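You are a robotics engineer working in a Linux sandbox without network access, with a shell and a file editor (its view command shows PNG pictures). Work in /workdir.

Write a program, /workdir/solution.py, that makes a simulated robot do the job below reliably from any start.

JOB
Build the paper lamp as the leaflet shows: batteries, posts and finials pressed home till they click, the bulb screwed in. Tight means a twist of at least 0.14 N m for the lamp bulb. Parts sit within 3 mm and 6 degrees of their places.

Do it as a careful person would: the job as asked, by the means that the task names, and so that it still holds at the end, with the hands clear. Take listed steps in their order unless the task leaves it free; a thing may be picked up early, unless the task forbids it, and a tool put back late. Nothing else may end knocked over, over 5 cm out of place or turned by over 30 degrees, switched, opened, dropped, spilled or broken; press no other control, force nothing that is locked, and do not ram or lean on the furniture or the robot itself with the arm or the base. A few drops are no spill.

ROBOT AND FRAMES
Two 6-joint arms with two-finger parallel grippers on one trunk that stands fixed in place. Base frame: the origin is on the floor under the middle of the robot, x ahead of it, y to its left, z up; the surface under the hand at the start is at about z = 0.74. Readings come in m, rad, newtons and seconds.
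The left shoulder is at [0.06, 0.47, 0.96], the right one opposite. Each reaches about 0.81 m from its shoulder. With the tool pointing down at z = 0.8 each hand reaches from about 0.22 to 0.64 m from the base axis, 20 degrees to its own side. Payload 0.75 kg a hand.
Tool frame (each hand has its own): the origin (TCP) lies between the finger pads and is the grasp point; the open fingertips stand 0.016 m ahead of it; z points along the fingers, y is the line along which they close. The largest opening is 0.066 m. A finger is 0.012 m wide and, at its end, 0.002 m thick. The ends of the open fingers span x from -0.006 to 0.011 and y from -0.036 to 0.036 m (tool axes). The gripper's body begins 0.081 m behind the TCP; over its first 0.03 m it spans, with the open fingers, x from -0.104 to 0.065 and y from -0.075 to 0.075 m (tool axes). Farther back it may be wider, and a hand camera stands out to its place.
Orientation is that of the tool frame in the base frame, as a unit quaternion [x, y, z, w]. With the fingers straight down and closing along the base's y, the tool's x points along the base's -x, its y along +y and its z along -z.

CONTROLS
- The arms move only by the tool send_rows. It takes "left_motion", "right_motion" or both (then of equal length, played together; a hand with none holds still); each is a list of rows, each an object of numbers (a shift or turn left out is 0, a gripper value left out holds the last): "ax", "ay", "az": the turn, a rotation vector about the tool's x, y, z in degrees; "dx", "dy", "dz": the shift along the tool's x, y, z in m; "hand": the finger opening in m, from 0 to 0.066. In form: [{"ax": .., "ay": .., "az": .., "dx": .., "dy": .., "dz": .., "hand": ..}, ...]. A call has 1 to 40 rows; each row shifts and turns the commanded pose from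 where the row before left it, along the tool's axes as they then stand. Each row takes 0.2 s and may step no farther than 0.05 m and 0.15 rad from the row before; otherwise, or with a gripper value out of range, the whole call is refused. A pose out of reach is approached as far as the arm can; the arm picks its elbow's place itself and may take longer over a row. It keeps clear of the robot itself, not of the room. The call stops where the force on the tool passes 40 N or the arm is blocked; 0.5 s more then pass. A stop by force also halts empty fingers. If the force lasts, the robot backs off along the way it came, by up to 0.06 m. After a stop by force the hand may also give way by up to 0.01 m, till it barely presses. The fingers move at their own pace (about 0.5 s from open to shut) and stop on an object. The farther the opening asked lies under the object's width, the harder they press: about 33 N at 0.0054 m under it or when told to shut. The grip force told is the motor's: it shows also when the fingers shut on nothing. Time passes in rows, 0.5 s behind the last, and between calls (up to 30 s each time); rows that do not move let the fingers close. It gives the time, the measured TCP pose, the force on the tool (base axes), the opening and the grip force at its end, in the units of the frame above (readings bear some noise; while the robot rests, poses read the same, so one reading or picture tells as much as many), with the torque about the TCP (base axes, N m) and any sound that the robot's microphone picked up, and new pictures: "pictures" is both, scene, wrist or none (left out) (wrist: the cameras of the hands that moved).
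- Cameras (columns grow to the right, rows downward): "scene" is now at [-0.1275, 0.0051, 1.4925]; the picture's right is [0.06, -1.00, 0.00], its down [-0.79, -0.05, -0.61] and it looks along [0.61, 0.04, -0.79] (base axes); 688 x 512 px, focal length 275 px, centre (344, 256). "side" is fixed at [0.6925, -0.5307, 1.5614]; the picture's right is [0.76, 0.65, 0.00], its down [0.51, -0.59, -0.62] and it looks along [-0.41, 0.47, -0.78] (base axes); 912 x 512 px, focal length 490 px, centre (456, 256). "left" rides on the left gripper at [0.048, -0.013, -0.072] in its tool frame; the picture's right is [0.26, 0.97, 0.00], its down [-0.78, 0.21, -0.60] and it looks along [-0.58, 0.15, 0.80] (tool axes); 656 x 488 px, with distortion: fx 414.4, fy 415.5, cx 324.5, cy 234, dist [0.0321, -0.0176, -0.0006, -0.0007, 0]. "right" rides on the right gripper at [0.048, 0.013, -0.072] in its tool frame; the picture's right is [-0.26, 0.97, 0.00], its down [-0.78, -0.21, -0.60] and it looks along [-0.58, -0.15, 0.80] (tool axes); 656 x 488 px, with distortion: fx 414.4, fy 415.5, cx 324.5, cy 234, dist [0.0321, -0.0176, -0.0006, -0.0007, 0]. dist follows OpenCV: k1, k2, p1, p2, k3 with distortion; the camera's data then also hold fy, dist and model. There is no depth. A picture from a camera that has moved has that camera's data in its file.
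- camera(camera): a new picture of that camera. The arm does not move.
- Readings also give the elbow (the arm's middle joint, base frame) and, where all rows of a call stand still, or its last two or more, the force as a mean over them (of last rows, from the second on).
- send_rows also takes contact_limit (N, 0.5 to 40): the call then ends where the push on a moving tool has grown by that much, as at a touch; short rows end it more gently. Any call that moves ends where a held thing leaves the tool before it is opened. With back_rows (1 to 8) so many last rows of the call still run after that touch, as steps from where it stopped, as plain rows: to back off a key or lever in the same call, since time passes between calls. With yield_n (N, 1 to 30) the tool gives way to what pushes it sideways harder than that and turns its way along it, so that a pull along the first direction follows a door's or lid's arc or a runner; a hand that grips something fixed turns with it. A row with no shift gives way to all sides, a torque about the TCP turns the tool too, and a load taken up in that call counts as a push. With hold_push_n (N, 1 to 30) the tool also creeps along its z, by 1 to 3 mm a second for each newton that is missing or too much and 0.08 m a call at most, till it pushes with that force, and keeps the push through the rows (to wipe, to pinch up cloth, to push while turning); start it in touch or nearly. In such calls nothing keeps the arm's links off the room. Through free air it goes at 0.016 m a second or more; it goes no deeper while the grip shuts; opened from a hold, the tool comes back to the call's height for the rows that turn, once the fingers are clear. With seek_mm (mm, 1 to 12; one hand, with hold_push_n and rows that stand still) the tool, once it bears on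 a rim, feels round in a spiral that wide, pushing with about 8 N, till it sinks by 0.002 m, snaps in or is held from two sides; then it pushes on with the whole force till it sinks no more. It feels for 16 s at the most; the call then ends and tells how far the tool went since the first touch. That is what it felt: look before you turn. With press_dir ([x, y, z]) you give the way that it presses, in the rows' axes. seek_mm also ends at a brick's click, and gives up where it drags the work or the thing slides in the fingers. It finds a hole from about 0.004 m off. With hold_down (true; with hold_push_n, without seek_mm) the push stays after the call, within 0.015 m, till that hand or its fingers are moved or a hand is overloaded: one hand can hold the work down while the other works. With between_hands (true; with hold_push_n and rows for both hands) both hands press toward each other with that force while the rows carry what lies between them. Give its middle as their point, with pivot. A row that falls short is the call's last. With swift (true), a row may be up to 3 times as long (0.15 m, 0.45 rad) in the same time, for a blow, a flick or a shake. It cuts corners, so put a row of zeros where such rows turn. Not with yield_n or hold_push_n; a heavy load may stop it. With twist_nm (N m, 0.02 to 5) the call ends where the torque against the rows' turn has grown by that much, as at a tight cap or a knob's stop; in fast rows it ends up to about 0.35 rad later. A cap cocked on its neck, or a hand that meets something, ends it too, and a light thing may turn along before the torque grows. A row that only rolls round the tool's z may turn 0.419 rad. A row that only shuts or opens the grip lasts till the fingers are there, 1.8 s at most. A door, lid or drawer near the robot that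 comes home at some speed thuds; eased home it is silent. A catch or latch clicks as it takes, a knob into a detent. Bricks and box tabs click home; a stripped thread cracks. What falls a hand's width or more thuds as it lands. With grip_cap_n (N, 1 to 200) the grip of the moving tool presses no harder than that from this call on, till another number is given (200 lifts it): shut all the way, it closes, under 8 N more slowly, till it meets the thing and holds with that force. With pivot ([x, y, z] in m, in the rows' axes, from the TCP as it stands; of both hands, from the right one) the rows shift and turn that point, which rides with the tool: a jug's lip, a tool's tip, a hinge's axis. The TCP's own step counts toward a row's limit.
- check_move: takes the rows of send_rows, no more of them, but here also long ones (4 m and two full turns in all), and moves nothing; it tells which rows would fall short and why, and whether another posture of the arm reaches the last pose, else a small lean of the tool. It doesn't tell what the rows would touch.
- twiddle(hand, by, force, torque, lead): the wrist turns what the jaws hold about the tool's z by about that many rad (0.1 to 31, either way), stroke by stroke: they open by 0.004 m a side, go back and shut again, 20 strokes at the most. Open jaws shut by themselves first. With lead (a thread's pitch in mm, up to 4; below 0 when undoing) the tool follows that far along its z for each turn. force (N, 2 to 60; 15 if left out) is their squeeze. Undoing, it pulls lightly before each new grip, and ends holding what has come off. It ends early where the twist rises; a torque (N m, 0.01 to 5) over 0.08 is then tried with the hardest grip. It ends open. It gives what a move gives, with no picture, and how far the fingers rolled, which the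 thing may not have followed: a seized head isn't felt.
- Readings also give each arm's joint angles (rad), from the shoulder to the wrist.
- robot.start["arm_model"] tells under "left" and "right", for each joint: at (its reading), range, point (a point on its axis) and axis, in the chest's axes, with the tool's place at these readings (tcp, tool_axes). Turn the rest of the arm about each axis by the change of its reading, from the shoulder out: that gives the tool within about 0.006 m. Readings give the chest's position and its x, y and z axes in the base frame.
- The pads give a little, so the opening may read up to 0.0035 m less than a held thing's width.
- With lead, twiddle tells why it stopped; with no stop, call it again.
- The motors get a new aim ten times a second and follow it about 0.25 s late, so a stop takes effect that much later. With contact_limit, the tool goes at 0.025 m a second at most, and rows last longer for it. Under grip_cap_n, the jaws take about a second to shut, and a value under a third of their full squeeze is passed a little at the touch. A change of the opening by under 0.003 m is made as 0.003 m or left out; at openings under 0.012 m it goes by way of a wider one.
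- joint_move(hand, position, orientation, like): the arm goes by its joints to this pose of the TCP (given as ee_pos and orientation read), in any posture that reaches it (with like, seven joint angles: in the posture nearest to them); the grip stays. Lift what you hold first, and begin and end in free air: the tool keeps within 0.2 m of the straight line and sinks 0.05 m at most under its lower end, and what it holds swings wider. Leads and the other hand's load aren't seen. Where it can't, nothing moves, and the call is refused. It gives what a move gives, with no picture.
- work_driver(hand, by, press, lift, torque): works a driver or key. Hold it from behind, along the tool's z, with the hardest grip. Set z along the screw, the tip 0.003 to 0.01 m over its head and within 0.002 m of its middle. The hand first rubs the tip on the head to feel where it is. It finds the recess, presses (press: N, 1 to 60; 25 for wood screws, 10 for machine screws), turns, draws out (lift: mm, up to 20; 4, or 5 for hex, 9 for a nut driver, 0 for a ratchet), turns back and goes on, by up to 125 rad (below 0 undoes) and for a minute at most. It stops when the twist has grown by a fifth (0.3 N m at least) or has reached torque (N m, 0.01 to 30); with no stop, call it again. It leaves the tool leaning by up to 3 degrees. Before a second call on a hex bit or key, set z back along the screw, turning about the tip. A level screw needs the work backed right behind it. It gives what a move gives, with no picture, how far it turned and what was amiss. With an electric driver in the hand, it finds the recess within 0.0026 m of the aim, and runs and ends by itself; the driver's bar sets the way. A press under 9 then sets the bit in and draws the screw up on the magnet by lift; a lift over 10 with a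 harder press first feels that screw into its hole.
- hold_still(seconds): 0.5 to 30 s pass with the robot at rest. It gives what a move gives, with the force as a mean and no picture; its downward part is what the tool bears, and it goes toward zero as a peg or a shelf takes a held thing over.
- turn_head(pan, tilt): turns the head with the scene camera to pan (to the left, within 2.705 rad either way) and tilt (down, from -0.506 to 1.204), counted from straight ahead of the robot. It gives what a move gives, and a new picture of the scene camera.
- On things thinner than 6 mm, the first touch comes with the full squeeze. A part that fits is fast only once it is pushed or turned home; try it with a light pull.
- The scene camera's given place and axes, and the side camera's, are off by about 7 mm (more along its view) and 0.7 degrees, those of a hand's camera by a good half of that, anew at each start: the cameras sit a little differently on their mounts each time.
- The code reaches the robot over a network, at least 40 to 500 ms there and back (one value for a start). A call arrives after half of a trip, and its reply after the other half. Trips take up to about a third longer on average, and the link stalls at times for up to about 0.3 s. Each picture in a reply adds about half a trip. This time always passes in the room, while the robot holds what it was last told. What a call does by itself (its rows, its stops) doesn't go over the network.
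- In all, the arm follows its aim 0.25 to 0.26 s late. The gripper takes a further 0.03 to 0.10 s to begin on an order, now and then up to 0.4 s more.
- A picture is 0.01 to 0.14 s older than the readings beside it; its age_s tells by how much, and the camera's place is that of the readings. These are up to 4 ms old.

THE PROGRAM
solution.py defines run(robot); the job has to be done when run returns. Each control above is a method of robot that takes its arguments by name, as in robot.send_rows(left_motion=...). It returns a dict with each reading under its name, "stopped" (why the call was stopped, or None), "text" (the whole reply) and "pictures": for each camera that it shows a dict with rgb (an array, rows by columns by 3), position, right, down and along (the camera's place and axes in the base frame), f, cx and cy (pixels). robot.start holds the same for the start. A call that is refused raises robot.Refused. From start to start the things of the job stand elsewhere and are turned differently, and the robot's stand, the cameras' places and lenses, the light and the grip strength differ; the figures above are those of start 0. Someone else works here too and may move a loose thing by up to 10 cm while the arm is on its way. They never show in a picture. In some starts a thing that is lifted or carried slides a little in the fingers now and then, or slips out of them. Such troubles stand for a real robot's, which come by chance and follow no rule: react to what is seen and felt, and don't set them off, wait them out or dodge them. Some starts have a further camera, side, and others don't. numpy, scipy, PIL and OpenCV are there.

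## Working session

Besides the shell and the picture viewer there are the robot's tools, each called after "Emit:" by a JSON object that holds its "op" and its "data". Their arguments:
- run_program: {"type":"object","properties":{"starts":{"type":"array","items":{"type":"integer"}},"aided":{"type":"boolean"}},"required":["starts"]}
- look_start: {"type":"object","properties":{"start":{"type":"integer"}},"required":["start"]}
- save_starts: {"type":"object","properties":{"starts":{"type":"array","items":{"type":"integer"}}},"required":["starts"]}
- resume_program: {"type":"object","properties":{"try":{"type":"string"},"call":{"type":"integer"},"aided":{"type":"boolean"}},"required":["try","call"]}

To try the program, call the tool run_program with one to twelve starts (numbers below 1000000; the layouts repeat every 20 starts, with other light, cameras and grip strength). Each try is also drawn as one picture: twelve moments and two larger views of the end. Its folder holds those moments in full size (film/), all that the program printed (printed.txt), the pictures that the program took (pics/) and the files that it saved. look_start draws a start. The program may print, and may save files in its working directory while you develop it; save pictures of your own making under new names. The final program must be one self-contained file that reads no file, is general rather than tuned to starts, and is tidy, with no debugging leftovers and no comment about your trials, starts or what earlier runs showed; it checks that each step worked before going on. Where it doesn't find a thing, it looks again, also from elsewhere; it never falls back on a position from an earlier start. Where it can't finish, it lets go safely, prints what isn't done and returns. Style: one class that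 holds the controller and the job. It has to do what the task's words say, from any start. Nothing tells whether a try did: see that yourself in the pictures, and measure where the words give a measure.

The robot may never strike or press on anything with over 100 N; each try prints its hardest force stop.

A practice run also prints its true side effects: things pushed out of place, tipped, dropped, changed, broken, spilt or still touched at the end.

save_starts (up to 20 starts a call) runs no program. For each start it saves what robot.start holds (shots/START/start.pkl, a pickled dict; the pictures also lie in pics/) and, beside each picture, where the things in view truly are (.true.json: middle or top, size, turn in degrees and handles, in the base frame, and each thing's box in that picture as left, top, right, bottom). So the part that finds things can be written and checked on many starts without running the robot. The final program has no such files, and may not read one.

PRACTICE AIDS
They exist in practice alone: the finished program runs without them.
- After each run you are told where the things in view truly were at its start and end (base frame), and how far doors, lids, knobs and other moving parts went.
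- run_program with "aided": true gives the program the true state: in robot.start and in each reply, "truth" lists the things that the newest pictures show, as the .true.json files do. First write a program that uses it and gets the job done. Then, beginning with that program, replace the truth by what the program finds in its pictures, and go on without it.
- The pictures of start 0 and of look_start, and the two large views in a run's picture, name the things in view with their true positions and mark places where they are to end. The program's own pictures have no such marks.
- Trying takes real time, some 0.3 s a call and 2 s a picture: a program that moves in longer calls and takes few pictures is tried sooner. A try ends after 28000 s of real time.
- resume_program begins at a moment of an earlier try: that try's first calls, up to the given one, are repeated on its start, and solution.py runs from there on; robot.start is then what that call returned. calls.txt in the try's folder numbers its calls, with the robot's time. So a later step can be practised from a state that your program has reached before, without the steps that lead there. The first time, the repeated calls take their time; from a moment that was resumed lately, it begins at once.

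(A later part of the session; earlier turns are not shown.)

```bash
cd /workdir && cat src/kin.py src/model.py src/ways.py
```

```text
"""Builds the paper lamp with two arms.

A solid model of the kit and the grippers is fitted to the edges in the hand cameras' pictures. One Kalman
filter draws from these fits both the places of the parts and the errors of the arms' own readings.
"""
from contextlib import suppress
from functools import partial
from itertools import product
from types import SimpleNamespace as Record

import cv2
import numpy as np
from scipy.spatial.transform import Rotation

# ---------------------------------------------------------------- poses

UP = np.array([0.0, 0.0, 1.0])


def rx(angle):
    c, s = np.cos(angle), np.sin(angle)
    return np.array([[1, 0, 0], [0, c, -s], [0, s, c]])


def ry(angle):
    c, s = np.cos(angle), np.sin(angle)
    return np.array([[c, 0, s], [0, 1, 0], [-s, 0, c]])


def rz(angle):
    c, s = np.cos(angle), np.sin(angle)
    return np.array([[c, -s, 0], [s, c, 0], [0, 0, 1]])


def skew(v):
    return np.array([[0, -v[2], v[1]], [v[2], 0, -v[0]], [-v[1], v[0], 0]])


def expm(vector):
    return cv2.Rodrigues(np.array(vector, float))[0]


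def logm(R):
    return Rotation.from_matrix(R).as_rotvec()


def pose(R=np.eye(3), at=(0, 0, 0)):
    T = np.eye(4)
    T[:3, :3], T[:3, 3] = R, at
    return T


def shift(x, y, z):
    return pose(at=(x, y, z))


def inverse(T):
    return pose(T[:3, :3].T, -T[:3, :3].T @ T[:3, 3])


def apply(T, points):
    return np.asarray(points) @ T[:3, :3].T + T[:3, 3]


def nudge(step):
    return pose(expm(step[3:]), step[:3])


def offset(A, B):
    """The shift and turn that lead from pose A to pose B, in the axes of A."""
    D = inverse(A) @ B
    return np.r_[D[:3, 3], logm(D[:3, :3])]


def adjoint(D):
    """Turns a small step of the frame D into the same motion of the frame that D is given in."""
    A = np.zeros((6, 6))
    A[:3, :3] = A[3:, 3:] = D[:3, :3]
    A[:3, 3:] = skew(D[:3, 3]) @ D[:3, :3]
    return A


def variances(*sigmas):
    return np.diag(np.hstack(sigmas) ** 2)


# ---------------------------------------------------------------- the arms

SIDE = {'left': -1.0, 'right': 1.0}
UPPER_ARM, ELBOW_OFFSET, FOREARM, HAND = np.hypot(0.3, 0.06), np.arctan2(0.06, 0.3), 0.3, 0.1997
LOWEST = np.array([-3.0, -1.7, 0.4, -2.95, 0.2, -2.99])
HIGHEST = np.array([3.0, 1.19, 2.42, 2.95, 2.14, 2.99])
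OPEN = 0.066

# The masses of upper arm, forearm and hand that each joint bears.
BORNE = np.array([1.0, 0.9, 0.9]) * (np.arange(6)[:, None] < [2, 3, 6])
# Each joint's stiffness (N m/rad). Its sag and its friction (rad), without load and for each N m of it.
STIFFNESS = np.array([100.0, 170.0, 220.0, 18.0, 55.0, 13.0])
SAG = np.array([[0, 4.5, 0, 0, 1.5, 0], [0, 2.6, 1.5, 9, 8, 0]]) / 1000
FRICTION = np.array([[2.6, 8.5, 6.5, 2.8, 3.5, 1.5], [0, 1.55, 0, 0, 0, 0]]) / 1000
WORTH_TURNING_BACK = np.array([0.6, 1, 1.5, 2, 2, 3]) / 1000


def chain(side, q):
    """The tool's pose, and a point and the axis of each joint, seen from the shoulder."""
    waist = rz(side * q[0])
    upper = waist @ ry(q[1])
    fore = upper @ ry(q[2])
    roll = fore @ rz(side * q[3])
    tool = roll @ ry(q[4]) @ rz(side * q[5])
    elbow = upper @ [0.06, 0, 0.3]
    wrist = elbow + FOREARM * fore[:, 2]
    points = np.array([np.zeros(3), np.zeros(3), elbow, wrist, wrist, wrist])
    axes = np.array([side * UP, waist[:, 1], waist[:, 1], side * fore[:, 2], roll[:, 1], side * tool[:, 2]])
    return pose(tool, wrist + HAND * tool[:, 2]), points, axes


def forward(side, q):
    return chain(side, q)[0]


def jacobian(side, q):
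    T, points, axes = chain(side, q)
    return np.vstack([np.cross(axes, T[:3, 3] - points).T, axes.T])


def backward(side, T):
    """The joint angles for a pose of the tool, elbow up; a stretched arm if the pose is too far."""
    wrist = T[:3, 3] - HAND * T[:3, 2]
    azimuth, radius = np.arctan2(wrist[1], wrist[0]), np.hypot(wrist[0], wrist[1])
    bend = np.arccos(np.clip((wrist @ wrist - UPPER_ARM ** 2 - FOREARM ** 2) / (2 * UPPER_ARM * FOREARM), -1, 1))
    slope = np.arctan2(radius, wrist[2]) - np.arctan2(FOREARM * np.sin(bend), UPPER_ARM + FOREARM * np.cos(bend))
    M = (rz(azimuth) @ ry(slope + bend)).T @ T[:3, :3]
    return np.array([side * azimuth, slope - ELBOW_OFFSET, bend + ELBOW_OFFSET, side * np.arctan2(M[1, 2], M[0, 2]),
                     np.arccos(np.clip(M[2, 2], -1, 1)), side * np.arctan2(M[2, 1], -M[2, 0])])


def weight_torques(side, q):
    """What the arm weighs on each of its joints."""
    T, points, axes = chain(side, q)
    middles = np.array([(points[1] + points[2]) / 2, (points[2] + points[3]) / 2, points[3] + 0.08 * T[:3, 2]])
    moments = BORNE @ middles - BORNE.sum(1)[:, None] * points
    return 9.81 * (axes[:, 1] * moments[:, 0] - axes[:, 0] * moments[:, 1])


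def lags(side, q):
    """How far the aim has to lie from each joint to turn it backward, and forward, against weight and friction."""
    weight = weight_torques(side, q)
    return np.outer((-1, 1), FRICTION[0] + FRICTION[1] * np.abs(weight)) - SAG[0] - SAG[1] * weight


def slack(q):
    """How far the joints are from the ends of their useful range."""
    return min((q - LOWEST).min(), (HIGHEST - q).min())


def tool_axes(heading, lean):
    """Fingers that close level and lean from straight down toward the heading, with the camera below them."""
    return rz(heading) @ ry(np.pi - lean)


def upright(T):
    """The pose, tipped by the least turn that sets its z axis straight up."""
    axis = np.cross(T[:3, 2], UP)
    size = max(np.linalg.norm(axis), 1e-9)
    return pose(expm(axis / size * np.arctan2(size, T[2, 2])) @ T[:3, :3], T[:3, 3])


def rows_between(side, a, b):
    """Rows for the robot that carry its aim from one set of joint angles to another."""
    for count in range(1, 100):
        poses = [forward(side, q) for q in np.linspace(a, b, count + 1)]
        steps = np.array([offset(A, B) for A, B in zip(poses, poses[1:])])
        if np.linalg.norm(steps[:, :3], axis=1).max() < 0.0495 and np.linalg.norm(steps[:, 3:], axis=1).max() < 0.148:
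            break
    return [as_row(step) for step in steps]


def as_row(step):
    return dict(zip(('dx', 'dy', 'dz', 'ax', 'ay', 'az'), map(float, np.r_[step[:3], np.degrees(step[3:])])))


# The kit's frame has its origin under the middle of the base, on top of the mat; x points away from the robot.
def box(x, y, z, sx, sy, sz, rounding=0.0):
    """A rounded box for keeping clear of: its middle, its inner half sizes and its rounding."""
    return [x, y, z, sx / 2 - rounding, sy / 2 - rounding, sz / 2 - rounding, rounding]


def model(name, solids, boxes, **traits):
    """A kind of thing: its looks, its boxes and its traits.

    A part has so much play in its holder. Lying about, it shows so much area of its colour within the radius of
    its heart, and has one of its rests: an attitude, the heart's height, and turns about the vertical."""
    return Record(**vars(shape(solids)), name=name, boxes=np.array(boxes), **traits)


CORNERS = np.array([(1, 1), (1, -1), (-1, 1), (-1, -1)])
FLUSH = 0.0001
POST_STANDS = [(-0.155, 0.15 + 0.065 * k) for k in range(4)]
PANEL_STANDS = [(-0.16, -0.15 - 0.06 * k) for k in range(4)]
RINGS = [(-0.155, 0.07, 0.013, 0.0075, 0.012), (-0.155, 0.015, 0.013, 0.0075, 0.012), (-0.155, -0.06, 0.015, 0.0072, 0.014)]
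RAILS = [(0.0, 0.178), (0.0, 0.262)]
TABLE_TOP, BASE_TOP, SOCKET_TOP, PITCH = -0.004, 0.03, 0.045, 0.06
WELLS = [(0.038, 0.018), (0.038, -0.018)]
LYING, ALL_WAYS = ry(np.pi / 2), np.arange(24) * np.pi / 12
LEAFLET = pose(ry(0.45), (0.125, 0, 0))
PLATFORM = box(-0.132, 0, 0.616, 0.6, 1.4, 0.4, 0.02)

GROUND = model('ground', [
    block(0.2, 0, 0.93, 1.1, -0.03, TABLE_TOP, 'table', traced=False),
    block(-0.07, 0, 0.34, 0.82, -0.014, 0, 'mat', spacing=0.004137),
], [box(0.2, 0, -0.1 + TABLE_TOP, 1.1, 1.6, 0.2), box(-0.07, 0, -0.05, 0.34, 0.82, 0.1), box(0, 0.6, 0.04, 0.5, 0.3, 0.1)])

HOLDERS = model('holders', [
    *(block(x, y, 0.032, 0.032, -0.002, 0.018, 'pine') for x, y in POST_STANDS),
    *(block(x, y, 0.12, 0.016, -0.002, 0.02, 'pine') for x, y in PANEL_STANDS),
    *(block(x, y, 0.16, 0.01, -0.002, 0.012, 'pine') for x, y in RAILS),
    *(lathe(x, y, [(outer, -0.002), (outer, top)], 'pine') for x, y, outer, _, top in RINGS),
    *(lathe(x, y, [(inner, 0), (inner, top + FLUSH)], 'hole') for x, y, _, inner, top in RINGS),
], [*(box(x, y, 0.009, 0.032, 0.032, 0.018) for x, y in POST_STANDS),
    *(box(x, y, 0.01, 0.12, 0.016, 0.02) for x, y in PANEL_STANDS),
    *(box(x, y, 0.006, 0.16, 0.01, 0.012) for x, y in RAILS),
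    *(box(x, y, 0, a * outer, b * outer, 2 * top, 0.003) for x, y, outer, _, top in RINGS for a, b in ((2, 1.2), (1.2, 2)))])

BASE = model('base', [
    block(0, 0, 0.152, 0.152, 0, BASE_TOP, 'wood'),
    block(0, 0, 0.162, 0.162, 0, 0.009, 'wood'),
    *(block(x, y, 0.0126, 0.0126, 0.02, BASE_TOP + FLUSH, 'hole') for x, y in CORNERS * PITCH),
    *(lathe(x, y, [(0.0074, 0.02), (0.0074, BASE_TOP + FLUSH)], 'hole') for x, y in WELLS),
    lathe(0, 0, [(0.013, 0.02), (0.013, SOCKET_TOP)], 'white'),
    lathe(0, 0, [(0.0071, 0.02), (0.0071, SOCKET_TOP + FLUSH)], 'steel'),
    block(0.0223, 0, 0.0095, 0.05, 0.02, BASE_TOP + FLUSH, 'label'),
], [box(0, 0, 0.015, 0.152, 0.152, 0.03), box(0, 0, 0.0045, 0.162, 0.162, 0.009), box(0, 0, 0.03, 0.026, 0.026, 0.03, 0.004)],
    play=[0.001, 0.001, 0.0001, 0.0005, 0.0005, 0.005], heart=(0, 0, 0.03))


def rail(a, b):
    """One of the four rails that form a post's grooves, which flare at the top."""
    return loft([rectangle(a * inner, a * 0.01, b * inner, b * 0.01, z)
                 for inner, z in ((0.0028, 0.017), (0.0028, 0.14), (0.005, 0.151))], 'wood')


POST = model('post', [
    loft([rectangle(-half, half, -half, half, z) for half, z in ((0.0045, 0.0005), (0.006, 0.0025), (0.006, 0.018))], 'wood'),
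    *(rail(a, b) for a, b in CORNERS),
    block(0, 0, 0.01, 0.01, 0.017, 0.151, 'wood'),
    lathe(0, 0, [(0.0039, 0.15), (0.0039, 0.1715), (0.002, 0.175)], 'wood', sides=16),
], [box(0, 0, 0.009, 0.012, 0.012, 0.018), box(0, 0, 0.084, 0.02, 0.02, 0.134), box(0, 0, 0.16, 0.008, 0.008, 0.03, 0.004)],
    play=[0.0003, 0.0003, 0.0003, 0.01, 0.01, 0.01], colour='wood', heart=(0, 0, 0.084), area=0.0035, radius=0.092,
    rests=[(LYING, 0.01, ALL_WAYS)])

PANEL = model('panel', [
    *(block(a * 0.0495, 0, 0.009, 0.005, 0, 0.134, 'wood') for a in (-1, 1)),
    *(block(0, 0, 0.104, 0.005, z, z + 0.0065, 'wood') for z in (0, 0.1275)),
    block(0, 0, 0.1, 0.002, 0.004, 0.13, 'paper', traced=False),
], [box(0, 0, 0.067, 0.108, 0.005, 0.134)],
    play=[0.001, 0.0005, 0.0003, 0.02, 0.001, 0.004], heart=(0, 0, 0.067), radius=0.055, rests=[(np.eye(3), 0.067, [0])])

BARS = [(0.0607, 0, 0.0306, 0.152), (-0.0607, 0, 0.0306, 0.152), (0, 0.0607, 0.152, 0.0306), (0, -0.0607, 0.152, 0.0306)]
FRAME = model('frame', [
    *(block(*bar, 0, 0.012, 'wood') for bar in BARS),
    *(lathe(x, y, [(0.0047, 0.006), (0.0047, 0.012 + FLUSH)], 'hole', sides=16) for x, y in CORNERS * PITCH),
], [box(x, y, 0.006, sx, sy, 0.012) for x, y, sx, sy in BARS],
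    play=[0.002, 0.002, 0.0002, 0.001, 0.001, 0.01], colour='wood', heart=(0, 0, 0.006), area=0.016, radius=0.108,
    rests=[(np.eye(3), 0.006, ALL_WAYS / 4), (np.eye(3), 0.018, ALL_WAYS / 4)])

BATTERY = model('battery', [
    lathe(0, 0, [(0.0068, 0), (0.0068, 0.0357)], 'green'),
    lathe(0, 0, [(0.0068, 0.0357), (0.0068, 0.0488)], 'copper'),
], [box(0, 0, 0.025, 0.014, 0.014, 0.05, 0.005)],
    colour='green', heart=(0, 0, 0.0185), area=0.0005, radius=0.032,
    rests=[(LYING, 0.007, ALL_WAYS), (np.eye(3), 0.0185, [0])])

BULB = model('bulb', [
    lathe(0, 0, [(0.0062, 0.001), (0.0062, 0.0136)], 'steel'),
    lathe(0, 0, [(0.0075, 0.0136), (0.0188, 0.0397), (0.0202, 0.046), (0.0196, 0.0578), (0.0139, 0.0658), (0.004, 0.07)], 'white'),
], [box(0, 0, 0.05, 0.04, 0.04, 0.04, 0.02), box(0, 0, 0.032, 0.03, 0.03, 0.03, 0.015), box(0, 0, 0.012, 0.014, 0.014, 0.024, 0.005)],
    colour='white', heart=(0, 0, 0.045), area=0.0015, radius=0.045,
    rests=[(ry(1.274), 0.0185, ALL_WAYS), (LYING, 0.02, ALL_WAYS), (np.eye(3), 0.046, [0])])

FINIAL = model('finial', [
    lathe(0, 0, [(0.0088, 0), (0.0088, 0.018), (0.006, 0.0212)], 'brass'),
    lathe(0, 0, [(0.0042, -FLUSH), (0.0042, 0.01)], 'hole', traced=False),
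], [box(0, 0, 0.0105, 0.018, 0.018, 0.021, 0.006)],
    colour='brass', heart=(0, 0, 0.0103), area=0.00035, radius=0.014,
    rests=[(np.eye(3), 0.0103, [0]), (LYING, 0.009, ALL_WAYS), (rx(np.pi), 0.0109, [0])])

ROOF = model('roof', [
    block(0, 0, 0.088, 0.088, 0, 0.008, 'wood', traced=False),
    loft([rectangle(-half, half, -half, half, z) for half, z in ((0.049, 0.0078), (0.049, 0.0102), (0.016, 0.023))], 'wood'),
    lathe(0, 0, [(0.0079, 0.022), (0.0079, 0.041)], 'brass'),
    lathe(0, 0, [(0.0079, 0.04), (0.0099, 0.0418), (0.0099, 0.0424), (0.008, 0.044)], 'brass'),
], [box(0, 0, 0.006, 0.098, 0.098, 0.012), box(0, 0, 0.009, 0.075, 0.075, 0.018), box(0, 0, 0.012, 0.048, 0.048, 0.024),
    box(0, 0, 0.034, 0.018, 0.018, 0.02, 0.006)],
    colour='wood', heart=(0, 0, 0.012), area=0.008, radius=0.07,
    rests=[(np.eye(3), 0.012, ALL_WAYS / 4)])

STOCK = [(FRAME, 1), (ROOF, 1), (POST, 4), (BULB, 1), (BATTERY, 2), (FINIAL, 4)]
STEPS = [BATTERY, BULB, POST, PANEL, FRAME, FINIAL, ROOF]
LAYOUT = [(BASE, pose()), (FRAME, shift(0, 0.22, 0.012)), *((POST, shift(x, y, 0.001)) for x, y in POST_STANDS),
          *((PANEL, pose(rx(-0.04), (x, y - 0.0005, 0))) for x, y in PANEL_STANDS)]


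def finger(side):
    """A finger in the tool's frame, when the hand is shut."""
    def section(x0, x1, y0, y1, z):
        return rectangle(x0, x1, side * y0, side * y1, z)
    tip, middle = (-0.0015, 0.0086, 0.0, 0.002, 0.0159), (-0.016, 0.0167, 0.004, 0.0198, -0.025)
    root = [(-0.017, 0.0177, 0.0035, 0.0208, -0.0249), (-0.029, 0.034, 0.003, 0.021, -0.06), (-0.029, 0.034, 0.003, 0.021, -0.08)]
    return model('finger', [loft([section(*tip), section(*middle)], 'finger', spacing=0.00113),
                            loft([section(*ring) for ring in root], 'finger', traced=False)],
                 [box(0.0025, side * 0.003, 0.01, 0.014, 0.006, 0.012), box(0.002, side * 0.007, -0.003, 0.023, 0.011, 0.014),
                  box(0.0005, side * 0.011, -0.018, 0.032, 0.016, 0.016), box(0.001, side * 0.013, -0.054, 0.056, 0.02, 0.056, 0.004)])


FINGERS = [finger(-1), finger(1)]
GRIPPER_BOXES = [box(0.002, 0, -0.097, 0.064, 0.15, 0.034), box(-0.083, 0, -0.115, 0.046, 0.046, 0.046, 0.008),
                 box(-0.045, 0, -0.125, 0.05, 0.036, 0.03), box(0, 0, -0.165, 0.07, 0.07, 0.14, 0.025),
                 box(0.048, 0, -0.081, 0.036, 0.052, 0.03, 0.008)]
GRIPPER = model('gripper', [block(x, y, 2 * (a + r), 2 * (b + r), z - c - r, z + c + r, 'finger', traced=False)
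                            for x, y, z, a, b, c, r in GRIPPER_BOXES], GRIPPER_BOXES)


# ---------------------------------------------------------------- keeping clear

def shell(boxes, spacing, margin=0.0):
    """Spheres (x, y, z, radius) that cover the skin of rounded boxes."""
    spheres = []
    for *middle, a, b, c, rounding in boxes:
        halves = np.array([a, b, c])
        counts = np.where(halves < 0.25 * spacing, 1, np.ceil(2 * halves / spacing) + 1).astype(int)
        grid = np.stack(np.meshgrid(*(np.linspace(-1, 1, n) * (n > 1) for n in counts)), -1).reshape(-1, 3)
        grid = grid[((np.abs(grid) == 1) | (counts == 1)).any(1)]
        spheres.append(np.c_[middle + grid * halves, np.full(len(grid), rounding + (halves * (counts == 1)).max() + margin)])
    return np.vstack(spheres)


def finger_skin():
    """Points on the finger that lies toward the tool's y, when the hand is shut."""
    sections = np.array([(-0.075, -0.024, 0.028, 0.003, 0.022), (-0.05, -0.028, 0.032, 0.003, 0.022),
                         (-0.025, -0.016, 0.0175, 0.004, 0.02), (0.016, -0.002, 0.009, 0.0, 0.0025)])
    points = []
    for z in (0.016, 0.011, 0.006, 0.0, -0.007, -0.015, -0.025, -0.037, -0.05, -0.065):
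        x0, x1, y0, y1 = (np.interp(z, sections[:, 0], column) for column in sections[:, 1:].T)
        points += [(x, y, z, 0.0) for x in np.linspace(x0, x1, 3 if z > -0.02 else 5) for y in (y0, y1)]
    return np.array(points)


FINGER_SKIN, GRIPPER_SKIN = finger_skin(), shell(GRIPPER_BOXES, 0.019, margin=0.004)


def fingers_skin(width):
    one = FINGER_SKIN + [0, width / 2, 0, 0]
    return np.vstack([one, one * [1, -1, 1, 1]])


def hand_boxes(T, width):
    return [(T, GRIPPER.boxes)] + [(T @ shift(0, side * width / 2, 0), one.boxes) for side, one in zip((-1, 1), FINGERS)]


def moved(T, spheres):
    return np.c_[apply(T, spheres[:, :3]), spheres[:, 3]]


def obstacles(placements):
    """Gathers pairs of a pose and its boxes for quick measuring."""
    axes = np.concatenate([np.tile(T[:3, :3], (len(boxes), 1, 1)) for T, boxes in placements])
    middle = np.vstack([apply(T, np.asarray(boxes)[:, :3]) for T, boxes in placements])
    sizes = np.vstack([np.asarray(boxes)[:, 3:] for _, boxes in placements])
    extent = np.einsum('mij,mj->mi', np.abs(axes), sizes[:, :3]) + sizes[:, 3:]
    return Record(axes=axes, origin=np.einsum('mi,mij->mj', middle, axes), half=sizes[:, :3], rounding=sizes[:, 3],
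                  low=middle - extent, high=middle + extent)


def gap(spheres, things, enough=0.05):
    """The least distance between the spheres and the obstacles, up to what is enough."""
    centres, radii = spheres[:, :3], spheres[:, 3:]
    near = ((things.low < (centres + radii).max(0) + enough) & (things.high > (centres - radii).min(0) - enough)).all(1)
    if not near.any():
        return enough
    out = np.abs(centres @ things.axes[near] - things.origin[near, None]) - things.half[near, None]
    x, y, z = out.transpose(2, 0, 1)
    outside = np.sqrt(np.maximum(x, 0) ** 2 + np.maximum(y, 0) ** 2 + np.maximum(z, 0) ** 2)
    distance = outside + np.minimum(np.maximum(np.maximum(x, y), z), 0) - things.rounding[near, None] - radii.T
    return min(distance.min(), enough)


# ---------------------------------------------------------------- how the parts are handled

PAD = np.array([0.003, 0.0, 0.011])
BACK = 0.04
TENTHS = np.arange(24) / 10


def grips(spots, leans, headings=(0.0,), rolls=(0.0,)):
    """Poses of the tool on a part, each with its merit. A spot is (x, y, z, how deep in the jaws, merit)."""
    return [(merit - 2 * abs(roll), pose(R, (x, y, z) - R @ [PAD[0], 0, depth])) for x, y, z, depth, merit in spots
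            for heading in headings for lean in leans for roll in rolls
            for R in (tool_axes(heading, lean) @ rz(roll), tool_axes(heading, lean) @ rz(roll + np.pi))]


def handling(kind, turns, seats, entry, **traits):
    """Tells how a part is gripped and put in.

    It looks the same in so many turns about its axis. It is free of its holder at lift above its rest. It enters
    the lamp at entry above its seat, and is clear of it from hover. Pressed with push, it clicks. It may be laid
    down in the first lays of its rests; with none it goes from hand to hand."""
    vars(kind).update(
        dict(twist=0.012, squeeze=200, push=0, lift=0.03, hover=entry, span=0.0, lays=1, askew=0.15), **traits, entry=entry,
        ways=np.array([pose(rz(2 * np.pi * k / turns)) for k in range(turns)]),
        seats=[seat if np.ndim(seat) == 2 else shift(*seat) for seat in seats])


handling(BATTERY, 24, [(x, y, 0.01) for x, y in WELLS], 0.02, width=0.0136, opening=0.024, push=14, askew=0.3,
         grips=grips([(0, 0, 0.04, 0.0115, 0)], TENTHS[5:12])
         + grips([(0, 0, z, 0.0115, 0) for z in (0.009, 0.025, 0.041)], TENTHS[12::2])
         + grips([(0, 0, z, 0.0135, -1) for z in (0.005, 0.045)], TENTHS[9:23:2]))
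handling(BULB, 24, [(0, 0, 0.03)], 0.015, width=0.04, opening=0.052, squeeze=20, askew=0.55, twist=0.04,
         grips=grips([(0, 0, 0.049, 0.009, 0)], TENTHS[5:12])
         + grips([(0, 0, 0.049, 0.009, 0)], TENTHS[2::3], rolls=(-0.6, -0.3, 0, 0.3, 0.6)))
handling(POST, 4, [(x, y, 0.013) for x, y in CORNERS[[1, 0, 3, 2]] * PITCH], 0.017, width=0.02, opening=0.034, push=12, lift=0.035,
         grips=grips([(0, 0, z, 0.007, -15 * (z - 0.05)) for z in (0.05, 0.07, 0.09, 0.11, 0.13)], TENTHS[8:17]), lays=0)
handling(PANEL, 2, [pose(rz(turn)) @ shift(0, PITCH, BASE_TOP) for turn in (-np.pi / 2, 0, np.pi, np.pi / 2)], 0.134,
         width=0.005, opening=0.02, hover=0.158, lift=0.035, span=0.054, lays=0,
         grips=grips([(-x, 0, 0.127, 0.011, -25 * abs(x)) for x in (0, -0.015, 0.015, 0.028, 0.04)], TENTHS[2:14]))
handling(FRAME, 4, [(0, 0, 0.164)], 0.024, width=0.0306, opening=0.046, span=0.06, lays=0,
         grips=grips([(0, y, 0.006, depth, merit) for y in (-0.0607, 0.0607) for depth, merit in ((0.007, 0), (0.012, -1))], TENTHS[5:11]))
handling(FINIAL, 24, [(x, y, 0.176) for x, y in CORNERS * PITCH], 0.012, width=0.0176, opening=0.03, push=12, lays=2,
         grips=grips([(0, 0, 0.0115, 0.01, 0)], np.r_[TENTHS[2:11], TENTHS[11::2]]))
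handling(ROOF, 4, [(0, 0, 0.168)], 0.008, width=0.0175, opening=0.034, span=0.044,
         grips=grips([(0, 0, 0.0325, 0.0115, 0)], TENTHS[3:11], ALL_WAYS[:6]))
handling(BASE, 24, [], 0.0, width=0.026, opening=0.04, lift=0.0, grips=grips([(0, 0, 0.039, 0.011, 0)], TENTHS[5:11]))
STEEP_PANEL_GRIPS, BULB_TURNING_GRIPS = PANEL.grips[8:20], BULB.grips[:14]
```

```bash
cd /workdir && cat src/vision.py
```

```text
# ---------------------------------------------------------------- solid models and their edges in pictures

# Each material's colour beside the mat's (log red/blue, log green excess, log brightness), and how far it strays.
MATERIALS = {
    'any': ((0.43, 0.01, -0.2), (0.4, 0.1, 0.6)),
    'mat': ((0.0, 0.0, 0.0), (0.06, 0.02, 0.3)),
    'table': ((0.25, 0.06, 0.23), (0.08, 0.05, 0.28)),
    'wood': ((0.74, -0.07, -0.66), (0.26, 0.03, 0.35)),
    'pine': ((0.77, 0.05, -0.55), (0.17, 0.03, 0.38)),
    'hole': ((0.95, -0.08, -1.75), (0.35, 0.07, 0.6)),
    'white': ((0.34, 0.02, 0.3), (0.08, 0.018, 0.3)),
    'paper': ((0.52, 0.04, -0.15), (0.12, 0.03, 0.45)),
    'brass': ((1.15, 0.28, -0.55), (0.45, 0.12, 0.45)),
    'label': ((0.93, 0.2, -0.08), (0.17, 0.06, 0.22)),
    'green': ((-0.03, 0.52, -0.5), (0.13, 0.15, 0.3)),
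    'copper': ((1.0, 0.1, -0.5), (0.38, 0.08, 0.45)),
    'steel': ((0.3, 0.01, -0.45), (0.12, 0.03, 0.5)),
    'finger': ((0.29, 0.0, -1.2), (0.12, 0.03, 0.38)),
}
MATERIAL = {name: i for i, name in enumerate(MATERIALS)}
COLOUR, SPREAD = (np.array(part) for part in zip(*MATERIALS.values()))


def loft(rings, material, traced=True, spacing=0.00213):
    """A convex solid through a stack of like polygons, with sample points along its edges."""
    rings = np.asarray(rings, float)
    k, n = rings.shape[:2]
    ahead = np.roll(rings, -1, 1)
    normals = np.cross(ahead[1:] - rings[:-1], rings[1:] - ahead[:-1]).reshape(-1, 3)
    anchors = ((rings[:-1] + rings[1:] + ahead[:-1] + ahead[1:]) / 4).reshape(-1, 3)
    caps = [np.cross(rings[j] - rings[j].mean(0), ahead[j] - rings[j].mean(0)).sum(0) for j in (0, -1)]
    normals, anchors = np.vstack([normals, caps]), np.vstack([anchors, rings[[0, -1]].mean(1)])
    normals *= np.sign(((anchors - rings.mean((0, 1))) * normals).sum(1))[:, None]
    normals /= np.linalg.norm(normals, axis=1)[:, None]
    planes = np.c_[normals, -(normals * anchors).sum(1)]
    sides = np.arange((k - 1) * n).reshape(k - 1, n)
    stack = np.vstack([np.full(n, sides.size), sides, np.full(n, sides.size + 1)])
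    first = np.r_[np.roll(sides, 1, 1).ravel(), stack[:-1].ravel()]
    second = np.r_[sides.ravel(), stack[1:].ravel()]
    start = np.vstack([rings[:-1].reshape(-1, 3), rings.reshape(-1, 3)])
    span = np.vstack([rings[1:].reshape(-1, 3), ahead.reshape(-1, 3)]) - start
    length = np.linalg.norm(span, axis=1)
    count = np.ceil(length / spacing).astype(int) * traced
    edge = np.repeat(np.arange(len(count)), count)
    part = (np.arange(len(edge)) - (np.cumsum(count) - count)[edge] + 0.5) / count[edge]
    return Record(planes=planes, corners=rings.reshape(-1, 3), material=MATERIAL[material],
                  points=start[edge] + part[:, None] * span[edge], steps=span[edge] / count[edge, None],
                  faces=np.stack([planes[first[edge]], planes[second[edge]]], 1))


def rectangle(x0, x1, y0, y1, z):
    return [(x0, y0, z), (x1, y0, z), (x1, y1, z), (x0, y1, z)]


def block(x, y, sx, sy, z0, z1, material, **options):
    return loft([rectangle(x - sx / 2, x + sx / 2, y - sy / 2, y + sy / 2, z) for z in (z0, z1)], material, **options)


def lathe(x, y, profile, material, sides=24, **options):
    """A convex solid of revolution from (radius, height) pairs."""
    turn = np.arange(sides) * 2 * np.pi / sides
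    grow = 2 / (1 + np.cos(np.pi / sides))
    return loft([np.c_[x + grow * r * np.cos(turn), y + grow * r * np.sin(turn), np.full(sides, z)]
                 for r, z in profile], material, **options)


def shape(solids):
    faces = np.concatenate([s.faces for s in solids])
    return Record(solids=solids, points=np.concatenate([s.points for s in solids]), faces=faces,
                  steps=np.concatenate([s.steps for s in solids]),
                  crease=(faces[:, 0, :3] * faces[:, 1, :3]).sum(1) < 0.8)


def node(T=None, parent=None, model=None):
    """A frame that rides on another, and the rigid thing that it carries."""
    return Record(T=np.eye(4) if T is None else T, parent=parent, model=model, slot=None)


def placed(frame):
    return frame.T if frame.parent is None else placed(frame.parent) @ frame.T


def among(thing, things):
    return any(thing is other for other in things)


def rides_on(frame, carrier):
    return frame is not None and (frame is carrier or rides_on(frame.parent, carrier))


def make_view(picture, camera):
    """A picture freed of distortion, with the frame of its camera."""
    rgb = picture['rgb'].astype(np.float32)
    K = np.array([[picture['f'], 0, picture['cx']], [0, picture.get('fy', picture['f']), picture['cy']], [0, 0, 1]])
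    K[:2, 2] -= 0.5
    if 'dist' in picture:
        maps = cv2.initUndistortRectifyMap(K, np.asarray(picture['dist'], float), None, K, rgb.shape[1::-1], cv2.CV_32FC1)
        rgb = cv2.remap(rgb, *maps, cv2.INTER_CUBIC, borderMode=cv2.BORDER_REPLICATE).clip(0, 255)
    r, g, b = np.log(cv2.GaussianBlur(rgb, (0, 0), 0.9) + 6).transpose(2, 0, 1)
    return Record(rgb=rgb, tone=np.dstack([r - b, g - (r + b) / 2, (r + g + b) / 3]), camera=camera,
                  f=K.diagonal()[:2].copy(), centre=K[:2, 2], size=np.array(rgb.shape[1::-1]))


def pixels(view, points):
    """Pixel places of points that are given in the camera's frame."""
    return points[..., :2] / np.maximum(points[..., 2:], 1e-4) * view.f + view.centre


def cast(view, bodies, uv):
    """Depth, material, face normal and body number of what the model shows at these pixels."""
    rays = np.c_[(uv - view.centre) / view.f, np.ones(len(uv))]
    depth, material = np.full(len(uv), 9.0), np.zeros(len(uv), int)
    normal, owner = np.zeros((len(uv), 3)), np.full(len(uv), -1)
    to_camera = inverse(placed(view.camera))
    u, v = uv[:, 0].copy(), uv[:, 1].copy()
    for number, body in enumerate(bodies):
        T = to_camera @ placed(body)
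        for solid in body.model.solids:
            corners = apply(T, solid.corners)
            if corners[:, 2].max() < 0.005:
                continue
            if corners[:, 2].min() < 0.005:
                near = np.arange(len(uv))
            else:
                outline = pixels(view, corners)
                low, high = outline.min(0), outline.max(0)
                if (high < 0).any() or (low > view.size).any():
                    continue
                near = np.flatnonzero((u >= low[0]) & (u <= high[0]) & (v >= low[1]) & (v <= high[1]))
            if not len(near):
                continue
            n = solid.planes[:, :3] @ T[:3, :3].T
            slope = rays[near] @ n.T
            reach = (n @ T[:3, 3] - solid.planes[:, 3]) / np.where(np.abs(slope) < 1e-12, 1e-12, slope)
            entries = np.where(slope < 0, reach, -9.0)
            face = entries.argmax(1)
            entry = entries[np.arange(len(near)), face]
            hit = (entry < np.where(slope < 0, 9.0, reach).min(1)) & (entry > 0) & (entry < depth[near])
            near = near[hit]
            depth[near], material[near], normal[near], owner[near] = entry[hit], solid.material, n[face[hit]], number
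    return depth, material, normal, owner


def edges(view, bodies, traced):
    """The edges of the traced bodies that the view should show, with the material on either side."""
    to_camera = inverse(placed(view.camera))
    found = [[np.zeros((0, *size), kind) for size, kind in (((), int), ((3,), float), ((3,), float), ((2,), float), ((2,), float))]]
    for number, body in enumerate(bodies):
        if not among(body, traced):
            continue
        T, model = to_camera @ placed(body), body.model
        front = model.faces @ np.r_[inverse(T)[:3, 3], 1] > 0
        index = np.flatnonzero((front[:, 0] != front[:, 1]) | (front[:, 0] & model.crease))
        points = apply(T, model.points[index])
        uv = pixels(view, points)
        along = pixels(view, points + model.steps[index] @ T[:3, :3].T) - uv
        keep = (points[:, 2] > 0.02) & (uv > 5).all(1) & (uv < view.size - 6).all(1) & (np.hypot(*along.T) > 0.25)
        found.append([a[keep] for a in (np.full(len(index), number), model.points[index], points, uv, along)])
    body, local, points, uv, along = (np.concatenate(part) for part in zip(*found))
    length = np.hypot(*along.T)
    normal = np.c_[-along[:, 1], along[:, 0]] / length[:, None]
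    shifts = (0, 1.5, -1.5, 3.5, -3.5)
    depth, material, face, owner = (a.reshape(len(shifts), len(uv), *a.shape[1:]) for a in
                                    cast(view, bodies, np.vstack([uv + s * normal for s in shifts])))
    z = points[:, 2]
    bend = (face[1] * face[2]).sum(1) < 0.75
    differs = material[1] != material[2]
    hidden = (owner[1:] != body) & (depth[1:] < z - 0.012)
    keep = (depth[0] > z - 0.0008) & ~hidden.any(0) & (differs | bend | (np.abs(depth[1] - depth[2]) > 0.008))
    keep &= (owner[1] == body) | (owner[2] == body)
    wide = (material[3] == material[1]) & (material[4] == material[2])
    weight = np.minimum(length / 4, 1.0) * np.where(differs, 1.0, 0.4) * np.where(wide, 1.0, 0.5)
    gap = COLOUR[material[1]] - COLOUR[material[2]]
    probe = gap / (SPREAD[material[1]] ** 2 + SPREAD[material[2]] ** 2)
    probe /= np.maximum((probe * gap).sum(1), 1e-9)[:, None]
    blind = (material[1:3] == MATERIAL['any']).any(0)
    return Record(view=view, bodies=bodies, body=body[keep], local=local[keep], normal=normal[keep],
                  weight=weight[keep], probe=probe[keep], differs=differs[keep], blind=blind[keep])


def project(seen, free):
    """Where the edge points fall in the picture, and how they move with each free frame."""
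    view = seen.view
    world = np.zeros((len(seen.body), 3))
    for number in np.unique(seen.body):
        world[seen.body == number] = apply(placed(seen.bodies[number]), seen.local[seen.body == number])
    C = placed(view.camera)
    points = apply(inverse(C), world)
    z = np.maximum(points[:, 2], 1e-3)
    lens = (C[:3, :2].T[None] - (points[:, :2] / z[:, None])[:, :, None] * C[:3, 2]) * (view.f / z[:, None])[:, :, None]
    J = np.zeros((len(z), 2, 6 * len(free)))
    for k, frame in enumerate(free):
        sign = np.array([rides_on(b, frame) for b in seen.bodies], float)[seen.body] - rides_on(view.camera, frame)
        F = placed(frame)
        J[:, :, 6 * k:6 * k + 3] = lens @ F[:3, :3]
        J[:, :, 6 * k + 3:6 * k + 6] = np.cross((world - F[:3, 3])[:, None], lens) @ F[:3, :3]
        J[:, :, 6 * k:6 * k + 6] *= sign[:, None, None]
    return pixels(view, points), J


def sample(image, uv):
    """The image at any array of pixel places."""
    flat = uv.reshape(-1, 2).astype(np.float32)
    rows = np.pad(flat, ((0, -len(flat) % 1024), (0, 0))).reshape(-1, 1024, 2)
    if not len(flat):
        return np.zeros(uv.shape[:-1] + image.shape[2:], np.float32)
    values = cv2.remap(image, rows, None, cv2.INTER_LINEAR, borderMode=cv2.BORDER_REPLICATE)
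    return values.reshape(-1, *image.shape[2:])[:len(flat)].reshape(uv.shape[:-1] + image.shape[2:])


def contrast(tone, uv, seen, pick, reach):
    """How much of the expected change of colour is there across the picked edges at these places, up to 1."""
    change = sample(tone, uv + reach * seen.normal[pick]) - sample(tone, uv - reach * seen.normal[pick])
    expected = (change * seen.probe[pick]).sum(-1)
    return np.clip(np.where(seen.blind[pick], 0.7 * np.abs(expected).clip(0, 0.8), expected), -0.3, 0.8) / 0.8


def match(seen, uv, reach):
    """For each edge point the offsets along its normal of the three best edges nearby, and their merit."""
    t = np.arange(-reach - 2.5, reach + 2.6, 0.5)
    line = uv[:, None] + t[None, :, None] * seen.normal[:, None]
    side = np.c_[seen.normal[:, 1], -seen.normal[:, 0]][:, None] * 1.2
    rgb = sum(sample(seen.view.rgb, line + k * side) for k in (-1, 0, 1)) / 3
    tone = sample(seen.view.tone, line)
    slope = np.linalg.norm(rgb[:, 3:] + rgb[:, 2:-1] - rgb[:, 1:-2] - rgb[:, :-3], axis=2)
    slope = (slope[:, 1:] + slope[:, :-1])[:, 2:-2] / 4
    level = rgb[:, 4:-4].mean(2)
    agree = ((tone[:, 8:] - tone[:, :-8]) * seen.probe[:, None]).sum(2)
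    merit = np.clip((slope - 2.5) / (0.1 * level + 5), 0, 1)
    merit *= np.where(seen.differs[:, None], np.clip((agree - 0.08) / 0.35, 0.6 * seen.blind[:, None], 1), 0.8)
    before, here, after = slope[:, :-2], slope[:, 1:-1], slope[:, 2:]
    merit = merit[:, 1:-1] * ((here > before) & (here >= after))
    merit *= np.sqrt(np.minimum(here / (0.6 * (here * (merit > 0)).max(1, keepdims=True) + 1e-6), 1))
    place = t[5:-5] + 0.25 * (before - after) / np.minimum(before - 2 * here + after, -1e-6)
    best = np.argsort(-merit, 1)[:, :3]
    return np.take_along_axis(np.where(merit > 0, place, 0), best, 1), np.take_along_axis(merit, best, 1)


def search(sights, free, covariance, rng):
    """Moves the free frames to the best match of colour edges within their uncertainty."""
    parts = []
    for seen in sights:
        pick = np.flatnonzero(seen.differs)
        uv, J = project(seen, free)
        pick = pick[np.abs(J[pick]).sum((1, 2)) > 0]
        if len(pick):
            pick = rng.choice(pick, min(len(pick), 350), replace=False, p=seen.weight[pick] / seen.weight[pick].sum())
            parts.append((seen, pick, uv[pick], J[pick]))
    if not parts:
        return
    root = np.linalg.cholesky(covariance)
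    moves = np.concatenate([J @ root for *_, J in parts])
    strength, axes = np.linalg.eigh(np.einsum('nia,nib->ab', moves, moves) / len(moves))
    size = np.sqrt(np.maximum(strength, 1e-9))
    best, width = np.zeros((1, len(size))), np.ones(len(size)) * 1.3
    for blur in (9.0, 5.0, 3.0, 2.0, 1.5):
        if blur > 2 and size.max() < 0.8 * blur:
            continue
        trials = np.vstack([best, best[rng.integers(len(best), size=500)] + rng.normal(size=(500, len(size))) * width])
        score = -0.003 * (trials ** 2).sum(1)
        for seen, pick, uv, J in parts:
            tone = cv2.GaussianBlur(seen.view.tone, (0, 0), blur / 2)
            places = uv + (trials @ (J @ root @ axes).reshape(-1, len(size)).T).reshape(len(trials), -1, 2)
            score += contrast(tone, places, seen, pick, blur).sum(1) / len(moves)
        best, width = trials[np.argsort(-score)[:6]], np.minimum(0.6 * blur / size, 0.5)
    step = root @ axes @ best[0]
    for k, frame in enumerate(free):
        frame.T = frame.T @ nudge(step[6 * k:6 * k + 6])


def fit(scenes, free, start, covariance, reaches=(6, 4, 2.5)):
    """Fits the free frames to the pictures. Each scene is (view, bodies in it, bodies whose edges count)."""
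    prior = np.linalg.inv(covariance)
    for turn, reach in enumerate(reaches):
        if turn != 1:
            sights = [edges(*scene) for scene in scenes]
        rows, places, merits, weights = [], [], [], []
        for seen in sights:
            uv, J = project(seen, free)
            place, merit = match(seen, uv, reach)
            rows.append(np.einsum('ni,nia->na', seen.normal, J))
            places.append(place), merits.append(merit), weights.append(seen.weight)
        A, place, merit, weight = (np.concatenate(part) for part in (rows, places, merits, weights))
        drift = np.concatenate([offset(T, frame.T) for T, frame in zip(start, free)])
        step, every = np.zeros(len(drift)), np.arange(len(A))
        for scale in np.geomspace(reach * 0.6, max(reach * 0.25, 0.7), 8):
            error = place - (A @ step)[:, None]
            trust = merit / (1 + (error / scale) ** 2) ** 2
            choice = trust.argmax(1)
            w = weight * trust[every, choice] * 0.25
            information = (A.T * w) @ A + prior
            step = np.linalg.solve(information, (A.T * w) @ place[every, choice] - prior @ drift)
        for k, frame in enumerate(free):
            frame.T = frame.T @ nudge(step[6 * k:6 * k + 6])
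    miss = place[every, choice] - A @ step
    good = merit[every, choice] * (np.abs(miss) < 1.3)
    for seen, part in zip(sights, np.split(np.c_[miss, good], np.cumsum([len(s.body) for s in sights])[:-1])):
        seen.miss, seen.good = part.T
    return Record(sights=sights, covariance=np.linalg.inv(information))


def support(result, bodies=None):
    """The share of these bodies' colour edges that the pictures bear out, and the amount of such edges."""
    total = found = 0.0
    for seen in result.sights:
        chosen = np.array([bodies is None or among(body, bodies) for body in seen.bodies])[seen.body]
        weight = seen.weight * chosen * seen.differs
        total, found = total + weight.sum(), found + weight @ seen.good
    return found / max(total, 1e-9), total


def unlikeness(view, uv):
    """How badly the colour at these pixels suits each material."""
    strays = (sample(view.tone, uv)[..., None, :] - view.balance - COLOUR) / SPREAD
    return (strays ** 2).sum(-1) / 2 + np.log(SPREAD).sum(1)


def surround(view, bodies, spot, radius):
    """The pixels round a spot, with what the model shows there so far."""
    middle = apply(inverse(placed(view.camera)), spot)
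    steps = np.linspace(-1, 1, 56) * radius / middle[2] * view.f[0] * np.linalg.norm(middle) / middle[2]
    uv = pixels(view, middle) + np.stack(np.meshgrid(steps, steps), -1).reshape(-1, 2)
    depth, material, _, _ = cast(view, bodies, uv)
    depth[(uv < 0).any(1) | (uv > view.size - 1).any(1)] = 0
    cost = unlikeness(view, uv)
    cost = np.minimum(cost - cost.min(1, keepdims=True), 4) / 4
    return Record(view=view, uv=uv, depth=depth, cost=cost, plain=cost[np.arange(len(uv)), material])


def explains(patch, body):
    """How many pixels of a patch a further body explains, less those against it; how many show it; how many could."""
    depth, material, _, owner = cast(patch.view, [body], patch.uv)
    shown = np.flatnonzero(depth < patch.depth)
    return (patch.plain[shown] - patch.cost[shown, material[shown]]).sum(), len(shown), (owner == 0).sum()


def climb(merit, x, steps):
    """The best place near x by a search along the axes with shrinking steps."""
    best = merit(x)
    for scale in (1, 1, 1, 0.5, 0.5, 0.25):
        for step in np.diag(steps * scale)[steps > 0]:
            best, x = max([(best, x)] + [(merit(y), y) for y in (x + step, x - step)], key=lambda pair: pair[0])
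    return x
```

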